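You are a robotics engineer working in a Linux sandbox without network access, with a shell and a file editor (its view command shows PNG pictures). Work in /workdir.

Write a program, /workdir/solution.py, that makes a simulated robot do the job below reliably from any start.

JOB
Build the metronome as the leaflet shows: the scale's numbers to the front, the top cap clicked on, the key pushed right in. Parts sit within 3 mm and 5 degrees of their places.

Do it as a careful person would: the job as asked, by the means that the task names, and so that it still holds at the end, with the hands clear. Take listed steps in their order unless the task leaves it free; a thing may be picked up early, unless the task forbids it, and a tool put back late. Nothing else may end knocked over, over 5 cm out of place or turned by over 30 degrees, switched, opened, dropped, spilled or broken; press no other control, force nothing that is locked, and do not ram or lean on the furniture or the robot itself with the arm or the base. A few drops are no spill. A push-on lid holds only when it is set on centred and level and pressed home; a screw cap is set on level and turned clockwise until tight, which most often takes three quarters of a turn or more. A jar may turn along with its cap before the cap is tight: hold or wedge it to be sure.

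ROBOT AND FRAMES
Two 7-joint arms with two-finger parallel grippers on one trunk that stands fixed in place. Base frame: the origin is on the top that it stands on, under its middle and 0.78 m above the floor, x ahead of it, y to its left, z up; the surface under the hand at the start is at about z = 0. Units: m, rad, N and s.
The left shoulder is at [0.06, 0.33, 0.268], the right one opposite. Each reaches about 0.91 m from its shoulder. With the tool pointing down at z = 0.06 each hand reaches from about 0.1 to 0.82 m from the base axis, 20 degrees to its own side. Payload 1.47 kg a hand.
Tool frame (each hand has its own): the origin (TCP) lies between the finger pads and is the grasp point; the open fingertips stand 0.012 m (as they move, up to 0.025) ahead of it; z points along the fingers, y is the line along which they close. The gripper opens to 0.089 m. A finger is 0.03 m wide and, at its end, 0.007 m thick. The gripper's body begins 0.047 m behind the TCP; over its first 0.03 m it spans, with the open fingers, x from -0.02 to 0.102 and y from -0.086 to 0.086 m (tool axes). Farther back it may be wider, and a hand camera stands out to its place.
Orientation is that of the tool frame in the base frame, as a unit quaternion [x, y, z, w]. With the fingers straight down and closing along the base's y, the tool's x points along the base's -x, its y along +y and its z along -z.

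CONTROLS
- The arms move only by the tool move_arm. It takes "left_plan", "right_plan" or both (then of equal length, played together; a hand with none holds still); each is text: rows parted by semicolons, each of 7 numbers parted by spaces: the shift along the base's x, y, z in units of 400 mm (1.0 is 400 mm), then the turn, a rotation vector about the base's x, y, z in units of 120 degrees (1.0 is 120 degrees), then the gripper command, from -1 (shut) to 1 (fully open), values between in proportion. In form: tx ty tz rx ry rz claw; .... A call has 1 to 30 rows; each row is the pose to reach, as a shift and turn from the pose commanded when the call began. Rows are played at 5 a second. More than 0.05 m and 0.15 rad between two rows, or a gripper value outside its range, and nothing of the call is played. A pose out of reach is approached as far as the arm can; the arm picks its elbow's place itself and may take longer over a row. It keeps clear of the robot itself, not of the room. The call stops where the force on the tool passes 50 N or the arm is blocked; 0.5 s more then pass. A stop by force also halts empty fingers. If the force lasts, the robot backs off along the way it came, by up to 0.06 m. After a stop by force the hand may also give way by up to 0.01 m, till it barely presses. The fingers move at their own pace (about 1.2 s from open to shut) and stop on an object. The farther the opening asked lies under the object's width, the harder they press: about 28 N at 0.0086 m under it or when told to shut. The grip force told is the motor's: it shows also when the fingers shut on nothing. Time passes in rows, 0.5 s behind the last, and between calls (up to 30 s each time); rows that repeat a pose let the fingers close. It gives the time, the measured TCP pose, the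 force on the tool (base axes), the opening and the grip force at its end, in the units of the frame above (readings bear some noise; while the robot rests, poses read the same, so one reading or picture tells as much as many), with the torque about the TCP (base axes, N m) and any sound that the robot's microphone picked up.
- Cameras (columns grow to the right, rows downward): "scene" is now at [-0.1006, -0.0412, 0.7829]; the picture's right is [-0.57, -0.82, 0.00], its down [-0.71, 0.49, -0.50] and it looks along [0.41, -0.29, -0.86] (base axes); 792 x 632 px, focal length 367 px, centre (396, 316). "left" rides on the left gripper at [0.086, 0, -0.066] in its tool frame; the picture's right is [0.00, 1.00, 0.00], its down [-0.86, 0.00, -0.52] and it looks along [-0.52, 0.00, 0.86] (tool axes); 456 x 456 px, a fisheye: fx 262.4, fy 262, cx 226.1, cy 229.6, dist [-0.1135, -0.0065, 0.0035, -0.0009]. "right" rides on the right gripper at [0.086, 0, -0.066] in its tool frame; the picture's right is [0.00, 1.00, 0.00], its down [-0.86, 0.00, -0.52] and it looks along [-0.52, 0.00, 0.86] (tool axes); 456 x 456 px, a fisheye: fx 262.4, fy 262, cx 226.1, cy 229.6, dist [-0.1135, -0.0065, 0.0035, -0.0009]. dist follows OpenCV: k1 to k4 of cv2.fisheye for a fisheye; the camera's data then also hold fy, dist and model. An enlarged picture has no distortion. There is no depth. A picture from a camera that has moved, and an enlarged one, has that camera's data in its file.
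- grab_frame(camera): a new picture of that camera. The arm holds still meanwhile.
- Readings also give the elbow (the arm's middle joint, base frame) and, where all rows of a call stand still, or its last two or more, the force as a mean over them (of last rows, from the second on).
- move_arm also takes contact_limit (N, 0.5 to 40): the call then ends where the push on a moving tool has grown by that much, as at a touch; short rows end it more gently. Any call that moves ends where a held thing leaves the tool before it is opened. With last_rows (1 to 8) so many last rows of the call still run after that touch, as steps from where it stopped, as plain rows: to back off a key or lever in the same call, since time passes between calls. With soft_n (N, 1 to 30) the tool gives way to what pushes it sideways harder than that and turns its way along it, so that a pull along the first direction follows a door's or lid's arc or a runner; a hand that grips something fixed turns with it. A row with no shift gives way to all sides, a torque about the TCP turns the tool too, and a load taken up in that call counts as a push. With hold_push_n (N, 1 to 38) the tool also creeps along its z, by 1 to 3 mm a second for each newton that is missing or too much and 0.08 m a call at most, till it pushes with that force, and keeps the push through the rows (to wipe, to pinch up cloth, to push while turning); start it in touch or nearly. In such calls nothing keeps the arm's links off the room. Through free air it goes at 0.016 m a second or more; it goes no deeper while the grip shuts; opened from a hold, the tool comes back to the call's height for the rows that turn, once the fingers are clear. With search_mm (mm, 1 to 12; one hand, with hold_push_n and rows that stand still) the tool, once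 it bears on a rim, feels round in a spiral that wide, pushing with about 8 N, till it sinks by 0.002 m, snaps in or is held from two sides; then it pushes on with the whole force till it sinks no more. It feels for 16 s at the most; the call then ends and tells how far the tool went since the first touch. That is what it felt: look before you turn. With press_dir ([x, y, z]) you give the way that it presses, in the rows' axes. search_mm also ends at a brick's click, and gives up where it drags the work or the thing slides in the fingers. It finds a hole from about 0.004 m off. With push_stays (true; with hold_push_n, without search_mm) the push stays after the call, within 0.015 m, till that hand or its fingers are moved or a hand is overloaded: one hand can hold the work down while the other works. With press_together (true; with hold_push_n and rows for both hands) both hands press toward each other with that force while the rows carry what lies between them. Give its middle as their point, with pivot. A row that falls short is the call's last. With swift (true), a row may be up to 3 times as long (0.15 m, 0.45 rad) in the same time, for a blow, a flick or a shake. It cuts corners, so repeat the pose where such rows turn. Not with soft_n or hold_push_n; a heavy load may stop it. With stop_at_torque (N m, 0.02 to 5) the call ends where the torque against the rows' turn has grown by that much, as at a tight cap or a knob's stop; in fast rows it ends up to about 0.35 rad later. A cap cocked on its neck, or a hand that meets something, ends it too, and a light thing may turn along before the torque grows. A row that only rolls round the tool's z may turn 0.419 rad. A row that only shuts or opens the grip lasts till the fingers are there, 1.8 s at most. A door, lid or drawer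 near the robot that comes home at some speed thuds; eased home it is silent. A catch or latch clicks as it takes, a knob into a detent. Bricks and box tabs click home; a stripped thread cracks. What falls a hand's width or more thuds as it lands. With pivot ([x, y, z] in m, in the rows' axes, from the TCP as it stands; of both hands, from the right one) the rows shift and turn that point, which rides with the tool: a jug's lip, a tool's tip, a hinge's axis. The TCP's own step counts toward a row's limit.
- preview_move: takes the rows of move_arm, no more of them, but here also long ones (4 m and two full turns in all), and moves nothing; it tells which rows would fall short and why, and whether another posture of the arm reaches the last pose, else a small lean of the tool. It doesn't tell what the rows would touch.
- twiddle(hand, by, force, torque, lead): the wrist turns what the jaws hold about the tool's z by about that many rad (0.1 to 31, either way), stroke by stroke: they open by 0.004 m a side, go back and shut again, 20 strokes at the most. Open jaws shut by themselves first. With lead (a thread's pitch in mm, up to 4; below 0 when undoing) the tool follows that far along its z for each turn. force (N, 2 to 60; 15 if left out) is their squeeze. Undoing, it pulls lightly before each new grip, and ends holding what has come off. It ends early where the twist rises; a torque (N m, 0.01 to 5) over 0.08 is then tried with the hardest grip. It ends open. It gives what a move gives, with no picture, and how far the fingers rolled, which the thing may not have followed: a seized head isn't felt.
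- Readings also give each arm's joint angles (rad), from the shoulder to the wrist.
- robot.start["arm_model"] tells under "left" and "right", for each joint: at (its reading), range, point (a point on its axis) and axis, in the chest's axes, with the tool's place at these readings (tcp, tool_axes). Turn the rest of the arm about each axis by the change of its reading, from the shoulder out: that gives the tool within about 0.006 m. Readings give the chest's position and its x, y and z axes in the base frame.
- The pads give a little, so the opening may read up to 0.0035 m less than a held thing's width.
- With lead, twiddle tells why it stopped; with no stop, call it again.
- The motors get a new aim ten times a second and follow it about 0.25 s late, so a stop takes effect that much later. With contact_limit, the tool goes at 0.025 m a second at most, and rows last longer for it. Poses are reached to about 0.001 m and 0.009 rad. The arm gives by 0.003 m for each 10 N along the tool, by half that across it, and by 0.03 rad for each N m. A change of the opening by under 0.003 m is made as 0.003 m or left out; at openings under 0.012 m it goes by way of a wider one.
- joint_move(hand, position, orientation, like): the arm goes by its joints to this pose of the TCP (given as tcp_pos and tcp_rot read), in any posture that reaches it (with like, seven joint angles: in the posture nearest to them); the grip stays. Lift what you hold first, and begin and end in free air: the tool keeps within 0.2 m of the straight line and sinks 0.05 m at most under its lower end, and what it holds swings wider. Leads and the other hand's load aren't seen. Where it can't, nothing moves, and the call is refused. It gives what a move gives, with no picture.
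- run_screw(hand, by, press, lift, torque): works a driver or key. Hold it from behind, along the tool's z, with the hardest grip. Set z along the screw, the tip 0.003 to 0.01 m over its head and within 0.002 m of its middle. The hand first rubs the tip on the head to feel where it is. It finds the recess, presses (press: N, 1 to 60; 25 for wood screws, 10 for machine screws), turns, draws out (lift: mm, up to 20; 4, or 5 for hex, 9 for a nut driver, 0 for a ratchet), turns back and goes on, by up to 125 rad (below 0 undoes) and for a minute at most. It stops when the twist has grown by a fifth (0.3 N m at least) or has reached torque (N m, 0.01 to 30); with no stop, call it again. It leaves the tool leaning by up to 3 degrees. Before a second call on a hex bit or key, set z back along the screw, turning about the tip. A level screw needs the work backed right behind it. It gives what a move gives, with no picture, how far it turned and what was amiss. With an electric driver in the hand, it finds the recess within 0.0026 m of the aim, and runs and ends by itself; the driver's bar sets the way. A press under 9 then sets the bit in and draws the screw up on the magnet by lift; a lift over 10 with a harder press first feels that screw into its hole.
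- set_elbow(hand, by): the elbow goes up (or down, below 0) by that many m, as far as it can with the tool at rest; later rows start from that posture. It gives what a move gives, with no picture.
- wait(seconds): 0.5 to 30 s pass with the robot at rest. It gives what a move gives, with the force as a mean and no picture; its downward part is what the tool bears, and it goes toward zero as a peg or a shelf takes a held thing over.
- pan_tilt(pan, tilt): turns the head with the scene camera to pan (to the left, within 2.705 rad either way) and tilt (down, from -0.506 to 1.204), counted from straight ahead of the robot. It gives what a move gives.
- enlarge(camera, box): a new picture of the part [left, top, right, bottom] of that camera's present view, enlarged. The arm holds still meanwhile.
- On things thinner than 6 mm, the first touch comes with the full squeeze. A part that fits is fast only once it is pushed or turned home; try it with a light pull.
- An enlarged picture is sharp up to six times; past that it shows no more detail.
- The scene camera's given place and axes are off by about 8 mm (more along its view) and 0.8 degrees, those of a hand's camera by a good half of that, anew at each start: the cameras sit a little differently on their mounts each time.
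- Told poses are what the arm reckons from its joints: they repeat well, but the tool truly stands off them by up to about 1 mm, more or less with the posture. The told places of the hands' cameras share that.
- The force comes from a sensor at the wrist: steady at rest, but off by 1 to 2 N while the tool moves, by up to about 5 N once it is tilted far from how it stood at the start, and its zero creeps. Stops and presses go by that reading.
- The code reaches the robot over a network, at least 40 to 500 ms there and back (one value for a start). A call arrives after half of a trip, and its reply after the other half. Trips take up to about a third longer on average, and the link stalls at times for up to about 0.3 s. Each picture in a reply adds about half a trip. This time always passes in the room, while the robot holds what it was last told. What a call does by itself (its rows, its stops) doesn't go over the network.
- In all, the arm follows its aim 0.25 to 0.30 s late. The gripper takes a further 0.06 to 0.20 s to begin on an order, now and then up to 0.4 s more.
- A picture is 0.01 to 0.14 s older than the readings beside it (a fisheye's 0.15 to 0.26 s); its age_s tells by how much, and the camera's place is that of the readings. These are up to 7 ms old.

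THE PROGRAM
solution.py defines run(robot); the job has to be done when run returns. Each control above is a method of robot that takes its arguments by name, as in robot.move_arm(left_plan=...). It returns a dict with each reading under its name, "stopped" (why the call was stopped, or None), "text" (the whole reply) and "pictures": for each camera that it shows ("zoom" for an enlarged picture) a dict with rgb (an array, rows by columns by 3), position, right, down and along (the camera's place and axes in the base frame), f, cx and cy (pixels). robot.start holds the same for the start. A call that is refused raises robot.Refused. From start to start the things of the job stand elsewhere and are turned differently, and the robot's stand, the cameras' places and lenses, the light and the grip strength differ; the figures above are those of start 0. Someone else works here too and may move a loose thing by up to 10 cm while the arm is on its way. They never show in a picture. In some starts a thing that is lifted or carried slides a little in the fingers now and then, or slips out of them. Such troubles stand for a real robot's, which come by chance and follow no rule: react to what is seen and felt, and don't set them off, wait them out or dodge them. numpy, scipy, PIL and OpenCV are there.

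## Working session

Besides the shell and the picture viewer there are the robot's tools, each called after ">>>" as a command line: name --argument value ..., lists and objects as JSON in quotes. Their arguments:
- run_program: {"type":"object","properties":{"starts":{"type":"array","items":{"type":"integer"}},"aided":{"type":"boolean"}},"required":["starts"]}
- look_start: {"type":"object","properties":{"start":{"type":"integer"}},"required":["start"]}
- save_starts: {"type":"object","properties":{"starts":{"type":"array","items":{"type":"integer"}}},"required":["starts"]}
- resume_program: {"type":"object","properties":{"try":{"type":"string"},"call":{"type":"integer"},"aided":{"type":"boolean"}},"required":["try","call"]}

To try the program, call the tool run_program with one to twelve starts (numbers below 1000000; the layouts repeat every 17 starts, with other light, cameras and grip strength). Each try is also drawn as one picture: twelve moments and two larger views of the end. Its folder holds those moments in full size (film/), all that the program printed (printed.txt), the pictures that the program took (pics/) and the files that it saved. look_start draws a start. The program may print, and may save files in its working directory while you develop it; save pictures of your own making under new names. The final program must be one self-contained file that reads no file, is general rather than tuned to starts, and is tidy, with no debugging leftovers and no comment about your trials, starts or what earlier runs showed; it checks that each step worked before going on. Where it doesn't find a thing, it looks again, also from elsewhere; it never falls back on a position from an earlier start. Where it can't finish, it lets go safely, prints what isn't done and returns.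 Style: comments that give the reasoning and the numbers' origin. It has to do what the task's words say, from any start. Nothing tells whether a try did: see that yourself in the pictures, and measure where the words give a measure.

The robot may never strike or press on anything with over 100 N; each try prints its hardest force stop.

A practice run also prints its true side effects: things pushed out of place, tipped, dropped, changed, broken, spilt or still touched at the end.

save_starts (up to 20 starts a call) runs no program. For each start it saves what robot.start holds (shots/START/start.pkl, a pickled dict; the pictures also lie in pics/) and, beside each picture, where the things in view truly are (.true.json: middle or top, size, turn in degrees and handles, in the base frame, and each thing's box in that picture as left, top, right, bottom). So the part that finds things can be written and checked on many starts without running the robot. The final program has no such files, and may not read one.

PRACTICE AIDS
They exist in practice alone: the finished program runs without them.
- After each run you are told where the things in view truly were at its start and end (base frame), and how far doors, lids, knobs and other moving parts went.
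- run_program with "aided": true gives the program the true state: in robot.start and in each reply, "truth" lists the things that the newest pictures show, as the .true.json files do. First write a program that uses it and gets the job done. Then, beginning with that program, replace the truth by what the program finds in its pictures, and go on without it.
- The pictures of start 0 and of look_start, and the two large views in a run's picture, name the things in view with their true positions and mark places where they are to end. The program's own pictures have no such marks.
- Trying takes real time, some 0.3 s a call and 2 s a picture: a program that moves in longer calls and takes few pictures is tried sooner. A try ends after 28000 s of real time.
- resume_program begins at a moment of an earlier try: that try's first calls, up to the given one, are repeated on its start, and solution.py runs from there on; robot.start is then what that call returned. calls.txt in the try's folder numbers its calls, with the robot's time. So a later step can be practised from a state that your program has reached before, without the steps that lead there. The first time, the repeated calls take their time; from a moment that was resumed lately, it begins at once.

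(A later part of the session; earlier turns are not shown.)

```bash
cd /workdir && cat src/a_geom.py src/b_arm.py src/c_shape.py src/d_parts.py
```

```text
"""Builds the metronome in the leaflet's order with the right arm.

Every part is described by its edges. The hand camera is first calibrated on
the plinth; after that a part is found by fitting its edges to pictures, is
looked at again in the fingers, and is steered onto its seat by what one and
the same picture shows of both. It is lowered under a force limit, and its
place is measured once more after the hand has let go.

Poses are 4 x 4 matrices in the base frame; units are m, rad and N.
"""
from functools import lru_cache

import cv2
import numpy as np
from scipy.optimize import least_squares
from scipy.spatial import ConvexHull
from scipy.spatial.transform import Rotation

MM = 0.001
DEG = np.pi / 180
inv = np.linalg.inv
norm = np.linalg.norm


class Trouble(Exception):
    """A step did not go as it should; it may be tried again."""


# ------------------------------------------------------------------ geometry

def shift(x=0.0, y=0.0, z=0.0):
    pose = np.eye(4)
    pose[:3, 3] = x, y, z
    return pose


def turn(x=0.0, y=0.0, z=0.0):
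    """The pose that turns by the rotation vector (x, y, z)."""
    pose = np.eye(4)
    pose[:3, :3] = cv2.Rodrigues(np.array([x, y, z], float))[0]
    return pose


def nudge(six):
    """The pose for three shifts and three turns."""
    pose = turn(*six[3:])
    pose[:3, 3] = six[:3]
    return pose


def place_of(pose):
    return pose[:3, 3].copy()


def turn_of(pose):
    return Rotation.from_matrix(pose[:3, :3]).as_rotvec()


def moved_to(pose, place):
    pose = pose.copy()
    pose[:3, 3] = place
    return pose


def at_height(pose, z):
    return moved_to(pose, (pose[0, 3], pose[1, 3], z))


def apply(pose, points):
    return np.asarray(points) @ pose[:3, :3].T + pose[:3, 3]


def unit(vectors):
    return vectors / np.maximum(norm(vectors, axis=-1, keepdims=True), 1e-12)


def wrap(angle, period=2 * np.pi, middle=0.0):
    """The angle, changed by whole periods to lie nearest to middle."""
    return (angle - middle + period / 2) % period - period / 2 + middle


def yaw_of(pose):
    """Heading of the x axis, read off the y axis, which a lean leaves level."""
    side = np.sign(pose[2, 2])
    return np.arctan2(-side * pose[0, 1], side * pose[1, 1])


def tilt_of(pose):
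    return np.arccos(np.clip(pose[2, 2], -1, 1))


def hand_pose(place, yaw, lean=0.0):
    """Fingers down, with the camera on the side that yaw points to.

    A lean above zero tips the fingers toward the camera's side, so that the
    camera looks more steeply down.
    """
    return shift(*place) @ turn(z=yaw) @ turn(x=np.pi) @ turn(y=lean)


# ----------------------------------------------------------------------- arm

FULL_OPENING = 0.089
ROW_SHIFT, ROW_TURN = 0.4, 120 * DEG        # the units of a row


def finger_reach(opening):
    """How far the fingertips stand ahead of the TCP at this opening.

    The fingers swing on 55 mm links, which stand straight at an opening of
    18 mm: that gives the stated 12 mm when open and 25 mm at the most.
    """
    return np.sqrt(0.055 ** 2 - (opening / 2 - 0.009) ** 2) - 0.030


def rows_between(start, goal, step=0.035, swing=0.0):
    """Evenly spaced poses up to goal. swing tells about how far the yaw changes."""
    swing = wrap(yaw_of(goal) - yaw_of(start), middle=swing)
    tip = turn_of(inv(turn(z=swing) @ start) @ goal)
    way = place_of(goal) - place_of(start)
    # A row may turn by 0.15 rad at the most.
    count = int(np.ceil(max(norm(way) / step, (abs(swing) + norm(tip)) / 0.14, 1)))
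    return [moved_to(turn(z=swing * share) @ start @ turn(*tip * share),
                     place_of(start) + way * share)
            for share in np.arange(1, count + 1) / count]


class Arm:
    """One arm: turns absolute poses into rows and keeps the last readings."""

    def __init__(self, robot, side):
        self.robot, self.side = robot, side
        self.model = robot.start["arm_model"][side]
        self.heard = ""
        self.read(robot.start)
        self.aim = self.pose
        self.asked = FULL_OPENING

    def read(self, reply):
        self.reply = reply
        self.heard += reply.get("heard") or ""
        self.pose = shift(*reply[self.side + "_tcp_pos"])
        self.pose[:3, :3] = Rotation.from_quat(reply[self.side + "_tcp_rot"]).as_matrix()
        self.force = np.array(reply[self.side + "_force"])
        self.opening = reply[self.side + "_opening"]
        self.joints = np.array(reply[self.side + "_joint angles"])

    def wound_yaw(self):
        """The hand's yaw, counted on past a half turn as the wrist is wound.

        With the last joint at zero the camera faces away from the shoulder.
        """
        outward = place_of(self.pose) - self.model["point"][0]
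        middle = np.arctan2(outward[1], outward[0]) + self.model["axis"][6][2] * self.joints[6]
        return wrap(yaw_of(self.aim), middle=middle)

    def play(self, poses, **options):
        """Plays the poses as rows. Returns why they stopped, or None."""
        poses = list(poses)
        while poses:
            rows, last = [], None
            while poses and len(rows) < 30:
                spin = turn_of(poses[0] @ inv(self.aim))
                if norm(spin) > 2.9:        # a rotation vector flips at a half turn
                    break
                last = poses.pop(0)
                step = place_of(last) - place_of(self.aim)
                row = [*step / ROW_SHIFT, *spin / ROW_TURN, 2 * self.asked / FULL_OPENING - 1]
                rows.append(" ".join("%.6f" % number for number in row))
            try:
                self.read(self.robot.move_arm(**{self.side + "_plan": "; ".join(rows)}, **options))
            except self.robot.Refused as refusal:
                return "refused: %s" % refusal
            # Twice the stated accuracy and twice the arm's give under the present force.
            slack = 2 * MM + 0.6 * MM * norm(self.force)
            short = ("out of reach" in self.reply["text"]
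                     or norm(place_of(last) - place_of(self.pose)) > slack)
            if "lies on the row's line" in (self.reply["stopped"] or ""):
                way = unit(place_of(last) - place_of(self.aim))
                self.aim = shift(*way * (way @ (place_of(self.pose) - place_of(last)))) @ last
                return self.reply["stopped"]
            if self.reply["stopped"] or short:
                self.aim = self.pose
                return self.reply["stopped"] or "fell short"
            self.aim = last
        return None

    def move(self, goal, step=0.035, rest=0, **options):
        """Goes straight to goal and stays there for rest rows."""
        return self.play(rows_between(self.aim, goal, step) + [goal] * rest, **options)

    def set_opening(self, opening):
        """Sets the opening that the next rows ask for."""
        self.asked = min(opening, FULL_OPENING)

    def grip(self, opening):
        self.set_opening(opening)
        return self.play([self.aim] * 3)


# -------------------------------------------------------------------- shapes

def rectangle(xs, ys, z):
    return [(xs[0], ys[0], z), (xs[1], ys[0], z), (xs[1], ys[1], z), (xs[0], ys[1], z)]


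class Shape:
    """A thing's edges, as points with tangents, and the solids that hide them.

    It is built in mm and kept in m.
    """

    def __init__(self, spacing=2.0):
        self.spacing = spacing
        self.edges, self.barrels, self.solids, self.bounds = [], [], [], []
        self.corners = np.zeros((0, 3))

    def line(self, start, end):
        start, end = np.array(start, float), np.array(end, float)
        # A long edge errs as a whole, so it must not outweigh the short ones by much.
        count = int(np.clip(norm(end - start) / self.spacing, 8, 22))
        points = np.linspace(start, end, count + 2)[1:-1]
        self.edges.append(np.c_[points * MM, np.tile(unit(end - start), (len(points), 1))])
        return self

    def loop(self, corners):
        for index, corner in enumerate(corners):
            self.line(corners[index - 1], corner)
        return self

    def circle(self, centre, radius, axis):
        first = unit(np.cross(axis, np.roll(axis, 1)))
        angles = np.linspace(0, 2 * np.pi, max(int(7 * radius / self.spacing), 20), endpoint=False)
        spokes = np.outer(np.cos(angles), first) + np.outer(np.sin(angles), np.cross(axis, first))
        return np.c_[(centre + radius * spokes) * MM, np.cross(axis, spokes)]

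    def ring(self, centre, radius):
        self.edges.append(self.circle(centre, radius, (0, 0, 1)))
        return self

    def solid(self, corners):
        corners = np.array(corners) * MM
        self.corners = np.vstack([self.corners, corners])
        self.bounds.append((corners.min(axis=0), corners.max(axis=0)))
        self.solids.append(np.unique(ConvexHull(corners).equations.round(7), axis=0))
        return self

    def frustum(self, foot, top, with_foot=False):
        for low, high in zip(foot, top):
            self.line(low, high)
        if with_foot:
            self.loop(foot)
        return self.loop(top).solid(foot + top)

    def block(self, xs, ys, zs, with_foot=False):
        return self.frustum(rectangle(xs, ys, zs[0]), rectangle(xs, ys, zs[1]), with_foot)

    def screen(self, xs, ys, zs):
        """A block that only hides."""
        return self.solid(rectangle(xs, ys, zs[0]) + rectangle(xs, ys, zs[1]))

    def barrel(self, start, end, radius):
        """A cylinder; its two outlines depend on where it is seen from."""
        axis = self.line(start, end).edges.pop()
        self.barrels.append((axis, radius * MM))
        rims = [self.circle(centre, radius, axis[0, 3:])[:, :3] for centre in (start, end)]
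        return self.solid(np.vstack(rims) / MM)

    def hides(self, points, eye):
        """Which points a solid hides from the eye (both in the shape's frame)."""
        hidden = np.zeros(len(points), bool)
        for planes in self.solids:
            # The solid is shrunk a little, so that it does not hide its own edges.
            outside = points @ planes[:, :3].T + planes[:, 3] + 0.15 * MM
            rate = (eye - points) @ planes[:, :3].T + 1e-12
            crossing = -outside / rate
            enter = np.where(rate < 0, crossing, 0).max(axis=1)
            leave = np.where(rate > 0, crossing, 1).min(axis=1)
            hidden |= np.maximum(enter, 0) < np.minimum(leave, 1)
        return hidden

    def outline(self, eye):
        """The edge points that the eye sees, each with its tangent."""
        edges = list(self.edges)
        for axis, radius in self.barrels:
            aside = np.c_[radius * unit(np.cross(axis[:, 3:], eye - axis[:, :3])), 0 * axis[:, 3:]]
            edges += [axis + aside, axis - aside]
        edges = np.vstack(edges)
        return edges[~self.hides(edges[:, :3], eye)]

    def points(self):
        edges = self.edges + [axis for axis, _ in self.barrels]
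        return np.vstack([self.corners] + [edge[:, :3] for edge in edges])

    def gap(self, points, enough):
        """How far the nearest of the points is from the shape, up to enough."""
        for planes, (low, high) in zip(self.solids, self.bounds):
            near = points[((points > low - enough) & (points < high + enough)).all(axis=1)]
            if len(near):
                enough = min(enough, (planes[:, :3] @ near.T + planes[:, 3:]).max(axis=0).min())
        return enough


# The kit's measures, in mm, come from calibrated close-ups of the parts. Each
# part's frame has its origin under its middle (the key's on its axis) and is
# turned as in the finished metronome: x to the back, y to the left, z up. The
# board's frame is the plinth's, on top of the mat.

def plinth_shape():
    shape = Shape(3.0).block((-59.8, 59.8), (-59.8, 59.8), (0, 15.9))
    for y in (-1, 1):
        shape.ring((14, 16 * y, 30), 1.7).barrel((14, 16 * y, 16), (14, 16 * y, 28), 3)
        for x in (-1, 1):
            shape.loop(rectangle((39 * x, 45 * x), (39 * y, 45 * y), 21))
            shape.screen((39 * x, 45 * x), (39 * y, 45 * y), (16, 21))
    for x in (-83.5, 83.5):                 # the mat's borders beside the plinth
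        shape.line((x, -110, 0), (x, 110, 0))
    return shape


def movement_shape():
    shape = Shape().block((-26, 26), (-24, 24), (0, 13.9))
    shape.block((-10, 6), (-24, 24), (14, 27.9)).block((-10, 6), (-12.9, 12.9), (28, 39.9))
    shape.loop(rectangle((-4.5, 0.4), (-9.6, 9.6), 40))
    shape.ring((16, -16, 13.9), 3.5).ring((16, 16, 13.9), 3.5)
    shape.ring((-18, 0, 39.7), 6).ring((-18, 0, 39.7), 2.6)
    return shape.barrel((-18, 0, 14), (-18, 0, 39.5), 6)


def scale_shape():
    return Shape().block((-1.9, 1.9), (-8.9, 8.9), (0.1, 149.9), with_foot=True)


def rod_shape():
    shape = Shape(1.0).barrel((0, 0, 0), (0, 0, 85), 2.2).barrel((0, 0, 89), (0, 0, 153), 2.2)
    shape.barrel((0, 0, 85), (0, 0, 89), 5).ring((0, 0, 85.1), 5).ring((0, 0, 89), 5)
    return shape.ring((0, 0, 155), 1).ring((0, 0, 2), 2.2)


def weight_shape():
    shape = Shape().barrel((0, 0, 0), (0, 0, 16), 10.5)
    return shape.ring((0, 0, 16), 10.45).ring((0, 0, 15.9), 2.9).ring((0, 0, 0), 10.45)


def case_shape():
    foot, top = rectangle((-54, 54), (-54, 54), 0), rectangle((-37.3, 11.3), (-24, 24), 184)
    shape = Shape(4.0).frustum(foot, top, with_foot=True)
    shape.loop(rectangle((-31.3, 5.3), (-18.1, 18.1), 184))
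    shape.loop([(-50.8, 42.2, 36), (-50.8, -42.2, 36), (-38.1, -19.3, 176), (-38.1, 19.3, 176)])
    return shape.loop([(-11, -49.2, 30), (3, -49.2, 30), (3, -51.4, 16), (-11, -51.4, 16)])


def cap_shape():
    shape = Shape().block((-26, 26), (-25.7, 25.7), (3.6, 10.2), with_foot=True)
    shape.screen((-17, 17), (-17, 17), (0, 3.6))
    return shape.ring((0, 0, 24.5), 8.7).barrel((0, 0, 20), (0, 0, 24.5), 8.7)


def key_shape():
    shape = Shape().block((-1.8, 1.8), (-36, -19), (-11.8, 11.8), with_foot=True)
    return shape.barrel((0, -19, 0), (0, 34, 0), 2.5).line((-1, 36, 0), (1, 36, 0))


def fittings_shape():
    """What is fixed on the board besides the plinth: the parts' holders."""
    shape = Shape().screen((36, 58), (118.6, 150.6), (0, 20))
    shape.barrel((41, 204, 0), (41, 204, 31), 11)
    for x in (-54.3, -41.7):
        for y in (-295.5, -267.5):
            shape.screen((x - 3, x + 3), (y - 3, y + 3), (0, 15))
    return shape


def surroundings_shape():
    """Where the hand may not go, in the board's frame."""
    # The leaflet leans back from just behind the board.
    shape = Shape().solid(rectangle((90, 300), (-215, 215), -8) + rectangle((90, 300), (-215, 215), 48)
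                          + rectangle((280, 300), (-215, 215), 305))
    # Other gear stands behind the board, under a shelf.
    shape.screen((125, 500), (-700, 700), (-8, 125)).screen((235, 500), (-700, 700), (-8, 800))
    # A lamp's shade hangs over the board's left end.
    return shape.barrel((131, 320, 295), (131, 320, 460), 78)


def hand_shape(opening):
    """What the gripper hides of a picture, in the tool's frame."""
    shape = Shape().screen((-30, 30), (-70, 70), (-100, -43))
    half, tip = opening / 2 / MM, finger_reach(opening) / MM
    for side in (-1, 1):
        inner = side * (half - 0.8)
        shape.screen((-16, 16), (inner, side * (half + 8)), (tip - 20, tip + 1))
        shape.screen((-16, 16), (inner, side * (half + 14)), (tip - 45, tip - 6))
        shape.screen((-16, 16), (inner, side * (half + 40)), (-50, tip - 36))
    return shape


@lru_cache(maxsize=64)
def hand_skin(opening):
    """Points on the hand's surface, in the tool's frame, for keeping it clear."""
    half, tip = opening / 2 / MM, finger_reach(opening) / MM
    boxes = [((-26, 26), (-60, 60), (-80, -47), 7),         # body
             ((-37, 37), (-63, 63), (-150, -80), 8),
             ((-58, -33), (-18, 18), (-125, -75), 8),       # cable socket
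             ((70, 103), (-17, 17), (-86, -48), 7),         # camera
             ((37, 80), (-6, 6), (-120, -75), 8)]           # its bracket
    for side in (-1, 1):
        boxes += [((-15, 15), (side * half, side * (half + 7)), (tip - 10, tip), 4),
                  ((-15, 15), (side * half, side * (half + 12)), (tip - 36, tip - 10), 5),
                  ((-16, 16), (side * half, side * (half + 24)), (tip - 55, tip - 36), 7),
                  ((-16, 16), (side * half, side * (half + 43)), (-77, tip - 55), 7)]
    points = [[(42 * np.cos(angle), 42 * np.sin(angle), z)  # wrist
               for angle in np.arange(0, 360, 20) * DEG for z in range(-290, -150, 15)]]
    for *spans, spacing in boxes:
        axes = [np.linspace(a, b, int(np.ceil(abs(b - a) / spacing)) + 1) for a, b in spans]
        grid = np.stack(np.meshgrid(*axes), axis=-1).reshape(-1, 3)
        points.append(grid[(grid[:, :, None] == np.array(spans)).any(axis=(1, 2))])
    return np.vstack(points) * MM


class Grip:
    """A way to hold a part: the tool's pose in its frame, and the width there.

    The fingertips reach to the point tips, with their middle aside of it by
    slide along the tool's x. They open by spare more than the width, and enough
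    for a thin part to lean. Lengths in mm, angles in degrees.
    """

    def __init__(self, tips, width, yaw, lean, slide, spare):
        self.width, self.kind = width * MM, (tips, lean, slide)
        self.opening = max(width + spare, 22) * MM
        self.makeshift = spare < 8          # only for getting a part out of a tight spot
        self.pose = (hand_pose(np.array(tips) * MM, yaw * DEG, lean * DEG)
                     @ shift(x=slide * MM, z=-finger_reach(self.width)))


def grips_at(tips, width, yaws, leans=(0,), slides=(0,), spare=8):
    return [Grip(tips, width, yaw, lean, slide, spare)
            for lean in leans for slide in slides for yaw in yaws]


def spins(count):
    return [turn(z=2 * np.pi * index / count) for index in range(count)]


class Part:
    """One part of the kit and what is known of where it is. Lengths in mm.

    base: the part that it goes on; seat: its place in that part's frame.
    way, depth: the direction in which it goes in, and how far from the mouth.
    nose: its point that meets the mouth first; hovers: how far off it is lined up.
    grips: the ways to hold it, the surest first.
    play: how its pose may differ from the seat (three shifts, three turns).
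    twins: the turns that leave it looking the same.
    look_alikes: the yaws that only a close look tells apart.
    holder: its place on the board, if it comes in a holder.
    sides: the two yaws from which it is checked.
    """

    def __init__(self, name, shape, base=None, seat=(0, 0, 0), depth=0, grips=(),
                 hovers=((0, 0, 10),), way=(0, 0, -1), nose=(0, 0, 0),
                 play=(1.5, 1.5, 0.3, 0.2, 0.2, 1), twins=1, look_alikes=(0,), holder=None,
                 sides=(120, -120)):
        self.name, self.shape, self.base = name, shape, base
        self.seat = shift(*np.array(seat) * MM)
        self.way, self.depth = np.array(way), depth * MM
        self.nose, self.hovers = np.array(nose) * MM, np.array(hovers) * MM
        self.grips, self.play, self.twins, self.sides = grips, play, spins(twins), sides
        for index, grip in enumerate(grips):
            grip.rank = np.log1p(sum(other.kind != grip.kind for other in grips[:index]))
        self.look_alikes = [turn(z=yaw * DEG) for yaw in look_alikes]
        self.holder = holder and shift(*np.array(holder) * MM)
        self.middle = (shape.corners.min(axis=0) + shape.corners.max(axis=0)) / 2
        self.size = np.ptp(shape.corners, axis=0).max()
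        self.pose = None
        self.fitted, self.tries, self.presses = base is None, 0, 0

    def goal(self, short=0.0):
        """Its pose when it is that far short of its seat."""
        return self.base.pose @ self.seat @ shift(*-short * self.way)

    def corners(self):
        return apply(self.pose, self.shape.corners)

    def left_to_go(self):
        return (self.nose - apply(inv(self.goal()) @ self.pose, self.nose)) @ self.way

    def misfit(self, point):
        """How far the part is off its seat: the distance at a point of it, and the angle."""
        off = inv(self.goal()) @ self.pose
        return norm(apply(off, point) - point), min(norm(turn_of(off @ twin)) for twin in self.twins)

    def at_seat(self):
        """Whether it is past the mouth of its seat, so that it only needs pressing or setting right."""
        distance, angle = self.misfit(self.nose)
        return distance < np.clip(self.depth - 4 * MM, 3 * MM, 12 * MM) and angle < 10 * DEG

    def in_place(self):
        """The job's 3 mm and 5 degrees, less the error of measuring them."""
        distance, angle = self.misfit(self.nose if self.name in ("rod", "key") else self.middle)
        return (distance < 2.6 * MM and angle < 4.5 * DEG
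                and (self.name != "key" or self.left_to_go() < MM))


def make_kit():
    """The parts in the leaflet's order."""
    plinth = Part("plinth", plinth_shape())
    movement = Part(
        "movement", movement_shape(), plinth, seat=(-2, 0, 16), depth=14, nose=(16, 0, 0),
        grips=grips_at((-2, 0, 9), 48, (0, 180), (-6, 6, -15, 15, -25, 25))
        + grips_at((-9, 0, 20), 30, (-90, 90), (0, -6, -12, 12))
        + grips_at((-2, 0, 31), 26, (0, 180), (0, -6, 6), (0, -7, 7))
        + grips_at((0, 0, 6), 52, (-90, 90), (0, -6, -12, 12), (0, -9, 9)))
    scale = Part(
        "scale", scale_shape(), movement, seat=(-2, 0, 28), depth=12, holder=(47, 134.5, 0),
        play=(1.5, 1.5, 0.3, 2, 2, 2), hovers=[(0, 0, 22)],
        grips=grips_at((0, 0, 112), 4, (-90, 90), spare=28) + grips_at((0, 0, 125), 18, (0,), slides=(9,)))
    rod = Part(
        "rod", rod_shape(), movement, seat=(-18, 0, 14), depth=26, holder=(41.5, 204.6, 0),
        play=(1.5, 1.5, 0.3, 2, 2, 0), twins=24, hovers=[(0, 22, 10)],
        grips=grips_at((0, 0, 114), 4.5, (0,), slides=(-7, -10)))
    weight = Part(
        "weight", weight_shape(), rod, seat=(0, 0, 89), depth=66, twins=24,
        hovers=[(0, 80, 25), (0, 0, 25)],
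        grips=grips_at((0, 0, 8), 21, (0,), (0, 8, 16), (-7,))
        + grips_at((0, 0, 10), 21, (0,), (0, -15, 15, -30, 30), (0, -7, 7))
        + grips_at((0, 0, 12.3), 21, (0,), spare=3.5))
    case = Part(
        "case", case_shape(), plinth, seat=(0, 0, 16), depth=178, play=(2, 2, 0.3, 0.2, 0.2, 2),
        grips=grips_at((-7, 0, 163), 55, (0, 180), (0, -10, 10)))
    cap = Part(
        "cap", cap_shape(), case, seat=(-13, 0, 181), depth=3, hovers=[(0, 0, 25)],
        twins=2, look_alikes=(0, 90),
        grips=grips_at((0, 0, 13), 18, range(-180, 180, 15))
        + grips_at((0, 0, 17), 18, range(-180, 180, 15), (-20, 20)))
    key = Part(
        "key", key_shape(), movement, seat=(-2, -44, 22.5), depth=16, holder=(-48.6, -290.6, 14),
        way=(0, 1, 0), nose=(0, 36, 0), hovers=[(0, -40, 0)], play=(1.5, 3, 0.5, 1, 5, 2),
        sides=(-130, -70), grips=grips_at((0, -25, 1), 4, (90,), (45,)))
    return [plinth, movement, scale, rod, weight, case, cap, key]


BOARD_TOP = 8 * MM
```

```bash
cd /workdir && cat src/e_vision.py src/f_camera.py; cat dev/logger.py dev/build.sh dev/n.sh; sh dev/build.sh; wc -l solution.py
```

```text
# -------------------------------------------------------------------- vision

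def camera_pose(picture):
    pose = shift(*picture["position"])
    axes = np.array([picture["right"], picture["down"], picture["along"]]).T
    pose[:3, :3] = Rotation.from_matrix(axes).as_matrix()
    return pose


def sample(image, pixels):
    pixels = pixels.astype(np.float32)
    return cv2.remap(image, pixels[..., 0], pixels[..., 1], cv2.INTER_LINEAR,
                     borderMode=cv2.BORDER_REPLICATE)


class View:
    """An enlarged picture, with the tool's pose and the camera's mount on it."""

    def __init__(self, picture, tool, mount, opening):
        self.rgb, self.focal = picture["rgb"], picture["f"]
        self.centre = np.array([picture["cx"], picture["cy"]]) - 0.5
        self.tool, self.mount = tool, mount
        self.hand = (hand_shape(opening), tool)
        # The root brings edges in the shade up to those in the light.
        self.image = cv2.GaussianBlur(np.sqrt((self.rgb.astype(np.float32) + 4) / 259), (0, 0), 0.8)

    @property
    def camera(self):
        return self.tool @ self.mount

    def project(self, points):
        local = apply(inv(self.camera), points)
        return self.focal * local[..., :2] / np.maximum(local[..., 2:], 1e-6) + self.centre

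    def shows(self, points, screens=()):
        pixels = self.project(points)
        shown = ((pixels > 4) & (pixels < np.array(self.rgb.shape[1::-1]) - 5)).all(axis=1)
        for shape, pose in [self.hand, *screens]:
            back = inv(pose)
            shown[shown] = ~shape.hides(apply(back, points[shown]), place_of(back @ self.camera))
        return shown

    def edges(self, shape, pose, screens=()):
        """The shape's edge points that this picture would show."""
        edges = shape.outline(place_of(inv(pose) @ self.camera))
        return edges[self.shows(apply(pose, edges[:, :3]), screens)]

    def match(self, shape, pose, reach, screens=()):
        """Seeks an edge in the picture within reach of each seen edge point."""
        edges = self.edges(shape, pose, screens)
        return Matches(self, edges, pose, reach) if len(edges) > 3 else None


class Matches:
    """For edge points of a shape, the lines in a picture that they belong on."""

    def __init__(self, view, edges, pose, reach):
        self.view, self.points = view, edges[:, :3]
        pixels = view.project(apply(pose, self.points))
        along = unit(view.project(apply(pose, self.points + 0.1 * MM * edges[:, 3:])) - pixels)
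        self.normals = along[:, ::-1] * (1, -1)
        depth = apply(inv(view.camera) @ pose, self.points)[:, 2]
        self.pixel = depth / view.focal                 # a pixel's size at each point
        span = np.maximum(reach / self.pixel, 2.0)[:, None]
        steps = np.arange(-np.ceil(span.max()) - 2, np.ceil(span.max()) + 3)
        across = pixels[:, None] + steps[None, :, None] * self.normals[:, None]
        # Averaging along the edge takes out the grain.
        strips = [sample(view.image, across + side * along[:, None])
                  for side in np.linspace(-3, 3, 5)]
        slope = norm(np.gradient(np.mean(strips, axis=0), axis=1), axis=2)
        before, here, after = slope[:, :-2], slope[:, 1:-1], slope[:, 2:]
        steps = steps[1:-1]
        peaks = (here >= before) & (here > after) & (np.abs(steps) <= span)
        best = (peaks * here * np.exp(-(steps / span) ** 2)).argmax(axis=1)
        pick = np.arange(len(best)), best
        bend = np.maximum(2 * here[pick] - before[pick] - after[pick], 1e-9)
        offset = steps[best] + np.clip((after[pick] - before[pick]) / (2 * bend), -0.5, 0.5)
        self.targets = pixels + offset[:, None] * self.normals
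        # An edge counts as far as it stands out from the grain and runs the right way.
        strength = (peaks * here)[pick] ** 2
        lengthwise = (norm(strips[-1] - strips[0], axis=2)[:, 1:-1][pick] / 6) ** 2
        self.trust = strength / (strength + 8 * lengthwise + 0.008 ** 2)

    def misses(self, pose):
        """How far each point lies off its line, in m at the thing."""
        pixels = self.view.project(apply(pose, self.points))
        return ((pixels - self.targets) * self.normals).sum(axis=1) * self.pixel


def fit(arrange, spreads, start, reaches=(3, 2, 1.2, 0.8, 0.8)):
    """Finds the numbers that lay shapes on the edges in pictures.

    arrange(numbers) gives a list of (view, shape, pose, screens). spreads tells
    how far from zero each number is expected, and reaches how far edges are
    sought in each round, in mm; start is the first guess, in spreads. Returns the
    numbers and the share of the edge points that lie on an edge in the end.
    """
    scaled = start

    def misses(scaled):
        return np.concatenate([found.misses(item[2]) for found, item
                               in zip(matches, arrange(scaled * spreads)) if found])

    for reach in reaches:
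        matches = [view.match(shape, pose, reach * MM, screens)
                   for view, shape, pose, screens in arrange(scaled * spreads)]
        if not any(matches):
            return scaled * spreads, 0.0
        trust = np.concatenate([found.trust for found in matches if found])
        # An edge is known to half a pixel, and its bevel adds a fifth of a mm.
        noise = np.hypot(np.concatenate([found.pixel for found in matches if found]) / 2, 0.2 * MM)
        miss = misses(scaled)
        slopes = np.stack([(misses(scaled + step) - miss) / 0.01
                           for step in 0.01 * np.eye(len(scaled))], axis=1)
        change = np.zeros(len(scaled))
        for _ in range(4):
            scale = np.maximum(noise, reach * MM / 3)
            weights = trust / (1 + ((miss + slopes @ change) / scale) ** 2)
            # Neighbours on an edge err alike: about ten count as one.
            weighted = slopes.T * weights / (10 * scale ** 2)
            change = -np.linalg.solve(weighted @ slopes + np.eye(len(scaled)),
                                      weighted @ miss + scaled)
        scaled = scaled + change
    return scaled * spreads, np.mean(trust * np.exp(-(misses(scaled) / (2.5 * noise)) ** 2))


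def directions(image):
    """For each pixel, which way an edge runs there and how clearly.

    A direction is given by its doubled angle, which is the same for light on
    dark and dark on light.
    """
    dy, dx = np.gradient(image, axis=(0, 1))
    doubled = np.dstack([(dy * dy - dx * dx).sum(axis=2), (-2 * dx * dy).sum(axis=2)])
    return doubled / ((dx * dx + dy * dy).sum(axis=2, keepdims=True) + 0.02 ** 2)


def doubled(tangents):
    angle = 2 * np.arctan2(tangents[..., 1], tangents[..., 0])
    return np.stack([np.cos(angle), np.sin(angle)], axis=-1)


def guesses(view, shape, pose, spreads, screens, about, count):
    """The likeliest of many random changes to a pose, in spreads."""
    edges = view.edges(shape, pose, screens)
    if not count or not len(edges):
        return []
    edges = edges[::len(edges) // 200 + 1]
    changes = np.random.default_rng(0).normal(0, 1.3, (4000, 6))
    turns = Rotation.from_rotvec((changes * spreads)[:, 3:]).as_matrix()

    def project(points):
        points = apply(inv(about) @ pose, points) @ turns.transpose(0, 2, 1)
        return view.project(apply(about, points + (changes * spreads)[:, None, :3]))

    pixels = project(edges[:, :3])
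    tangents = project(edges[:, :3] + MM * edges[:, 3:]) - pixels
    blur = max(MM * view.focal / norm(place_of(about) - place_of(view.camera)), 1.0)
    field = sample(cv2.GaussianBlur(directions(view.image), (0, 0), blur), pixels)
    chosen = []
    for index in np.argsort(-(field * doubled(tangents)).sum(axis=(1, 2))):
        if all(np.abs(pixels[index] - pixels[other]).max() > 3 * blur for other in chosen):
            chosen.append(index)
            if len(chosen) == count:
                break
    return list(changes[chosen])


def fit_pose(views, shape, pose, spreads, screens=(), about=None, tries=0):
    """Refines a pose, from itself and from so many tries further off.

    spreads are three shifts (mm) and three turns (degrees) in the frame about, by
    default the shape's own. Returns the pose and its share of edges found.
    """
    about = pose if about is None else about
    within = inv(about) @ pose
    spreads = np.array(spreads) * np.repeat([MM, DEG], 3)

    def arrange(six):
        return [(view, shape, about @ nudge(six) @ within, screens) for view in views]

    starts = [np.zeros(6)] + guesses(views[0], shape, pose, spreads, screens, about, tries)
    # Of two fits that are about as good, the nearer one is the likelier.
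    numbers, share = max((fit(arrange, spreads, start) for start in starts),
                         key=lambda result: result[1] - 0.01 * norm(result[0] / (spreads + 1e-9)))
    return about @ nudge(numbers) @ within, share


def sweep(view, shape, middle, half_size, yaws, count):
    """The likeliest poses of an upright shape in a level area around middle.

    The picture is laid flat at each height where the shape has level edges.
    There the edges look the same wherever the shape stands, so that one
    correlation tries all places.
    """
    cell = max(1.2 * norm(place_of(view.camera) - middle) / view.focal, 0.7 * MM)
    margin = int(norm(shape.points()[:, :2], axis=1).max() / cell) + 3
    xs, ys = (np.arange(-int(half / cell) - margin, int(half / cell) + margin + 1) * cell
              for half in half_size)
    grid = np.stack(np.meshgrid(xs, ys, 0.0), axis=-1).reshape(-1, 3) + middle
    fields = {}

    def field(height):
        if height not in fields:
            pixels = view.project(grid + (0, 0, height)).reshape(len(ys), len(xs), 2)
            inside = ((pixels > 1) & (pixels < np.array(view.rgb.shape[1::-1]) - 2)).all(axis=2)
            fields[height] = directions(sample(view.image, pixels)) * inside[..., None]
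        return fields[height]

    found = []
    for yaw in yaws:
        edges = shape.outline(apply(turn(z=-yaw), place_of(view.camera) - middle))
        edges = edges[np.abs(edges[:, 5]) < 0.01]
        cells = np.round(apply(turn(z=yaw), edges[:, :3])[:, :2] / cell).astype(int) + margin
        angles = doubled(apply(turn(z=yaw), edges[:, 3:]))
        heights = edges[:, 2].round(3)
        score = 0
        for height in np.unique(heights):
            on = heights == height
            stamp = np.zeros((2 * margin + 1, 2 * margin + 1, 2), np.float32)
            np.add.at(stamp, (cells[on, 1], cells[on, 0]), angles[on])
            score = score + cv2.matchTemplate(field(height), stamp, cv2.TM_CCORR) / len(edges)
        score = cv2.GaussianBlur(score, (0, 0), 0.7)
        rows, columns = np.nonzero(score == cv2.dilate(score, np.ones((9, 9))))
        for index in np.argsort(-score[rows, columns])[:count]:
            row, column = rows[index], columns[index]
            place = middle + np.array([xs[column + margin], ys[row + margin], 0])
            found.append((score[row, column], shift(*place) @ turn(z=yaw)))
    poses = []
    for _, pose in sorted(found, key=lambda item: -item[0]):
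        if all(norm(place_of(pose) - place_of(other)) > 4 * MM
               or abs(wrap(yaw_of(pose) - yaw_of(other))) > 20 * DEG for other in poses):
            poses.append(pose)
            if len(poses) == count:
                break
    return poses


class Camera:
    """The camera on a hand."""

    def __init__(self, robot, arm):
        self.robot, self.arm = robot, arm
        self.lens = robot.start["pictures"][arm.side]
        self.told_mount = inv(arm.pose) @ camera_pose(self.lens)
        self.mount = self.told_mount

    def look(self, points, margin=0.0):
        """An enlarged picture that holds the points, with a margin round them."""
        lens = self.lens
        local = apply(inv(self.arm.pose @ self.mount), points)
        angle = np.minimum(np.arccos(unit(local)[:, 2]), 1.1)
        radius = angle * np.polyval([*lens["dist"][::-1], 1], angle ** 2)
        pixels = lens["f"] * radius[:, None] * unit(local[:, :2]) + (lens["cx"], lens["cy"])
        size = np.array(lens["rgb"].shape[1::-1])
        extra = lens["f"] * margin / norm(local, axis=1).mean()
        low, high = pixels.min(axis=0) - extra, pixels.max(axis=0) + extra
        # No smaller than a sixth, past which nothing is gained, and off the fisheye's rim.
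        middle = np.clip((low + high) / 2, size / 7, size * 6 / 7)
        low = np.maximum(np.minimum(low, middle - size / 12), size / 20)
        high = np.minimum(np.maximum(high, middle + size / 12), size * 19 / 20)
        box = [int(round(number)) for number in (*low, *high)]
        picture = self.robot.enlarge(camera=self.arm.side, box=box)["pictures"]["zoom"]
        # The picture's data give the tool's pose more finely than the readings do.
        tool = camera_pose(picture) @ inv(self.told_mount)
        return View(picture, tool, self.mount, self.arm.opening)

    def calibrate(self, sightings, points):
        """Finds the mount with which all sightings of one fixed thing agree.

        Each sighting is a view and the pose at which it showed the thing.
        Returns the thing's true pose and the worst view's miss in pixels.
        """
        targets = [view.project(apply(pose, points)) for view, pose in sightings]
        first, mount = sightings[0][1], self.mount
        level = shift(first[0, 3], first[1, 3], BOARD_TOP) @ turn(z=yaw_of(first))
        # The mount's stated error; the thing is level on the board as far as the arm is true.
        spreads = np.array([4 * MM] * 3 + [0.5 * DEG] * 3 + [20 * MM, 20 * MM, 0.4 * MM]
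                           + [0.15 * DEG, 0.15 * DEG, 3 * DEG])

        def misses(scaled):
            numbers, parts = scaled * spreads, []
            for (view, _), target in zip(sightings, targets):
                view.mount = self.mount = mount @ nudge(numbers[:6])
                parts.append(view.project(apply(level @ nudge(numbers[6:]), points)) - target)
            return np.array(parts)

        scaled = least_squares(lambda scaled: np.r_[misses(scaled).ravel(), scaled],
                               np.zeros(12), loss="soft_l1").x
        return level @ nudge((scaled * spreads)[6:]), norm(misses(scaled), axis=2).mean(axis=1).max()

# ---- development harness (not part of the final program)
import pickle as _pk, traceback as _tb, cv2 as _cv
class _Log:
    def __init__(s,r):
        s._r=r; s.Refused=r.Refused; s.start=r.start; s.log=[]; s._add('start',{},r.start)
    def _add(s,n,k,o):
        o=dict(o); o['pictures']={c:{**p,'rgb':_cv.imencode('.png',p['rgb'])[1]} for c,p in o.get('pictures',{}).items()}
        s.log.append((n,k,o))
    def __getattr__(s,n):
        f=getattr(s._r,n)
        def g(**k):
            try: o=f(**k)
            except s._r.Refused as e:
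                s.log.append((n,k,{'refused':str(e)})); raise
            s._add(n,k,o); return o
        return g
_run=run
def run(robot):
    global _LOG
    _LOG=r=_Log(robot)
    try: _run(r)
    except Exception: _tb.print_exc(file=__import__('sys').stdout)
    finally: _pk.dump(r.log,open('log.pkl','wb'))

def heard(arm):
    import re
    return re.findall(r'heard[^\n;]*',arm.reply['text'])
def _fmt(x):
    if isinstance(x,np.ndarray):
        if x.shape==(4,4): x=np.r_[place_of(x)/MM,turn_of(x)/DEG]
        return '['+' '.join('%.1f'%v for v in x.ravel())+']'
    return '%.2f'%x if isinstance(x,(float,np.floating)) else str(x)
def note(*a):
    open('notes.txt','a').write('%d '%(len(_LOG.log)-1)+' '.join(map(_fmt,a))+'\n')
_fit_pose=fit_pose; _FITS=[]; _look=Camera.look
def _lk(s,*a,**k):
    v=_look(s,*a,**k); v.call=len(_LOG.log)-1; v.opening=s.arm.opening; return v
Camera.look=_lk
def fit_pose(views,shape,pose,spreads,screens=(),about=None,tries=0):
    r=_fit_pose(views,shape,pose,spreads,screens,about,tries)
    nm=lambda s:getattr(s,'name',None)
    _FITS.append(dict(views=[(v.call,v.tool,v.mount,v.opening) for v in views],shape=nm(shape),pose=pose,spreads=spreads,screens=[(nm(s),p) for s,p in screens],about=about,tries=tries,out=r))
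    _pk.dump(_FITS,open('fits.pkl','wb'))
    return r
for _n in [n for n in list(globals()) if n.endswith('_shape')]:
    def _w(f,n):
        def g(*a):
            s=f(*a); s.name=n[:-6]; return s
        return g
    globals()[_n]=_w(globals()[_n],_n)
cd /workdir; cat src/[a-z]_*.py $1 dev/logger.py > solution.py; python -c "import solution"
# usage: n.sh run [from-pattern]
sed -n "/${2:-.}/,\$p" /workdir/runs/$1/notes.txt | grep -v 'force on the tool changed' | cut -c1-220
1601 solution.py
```

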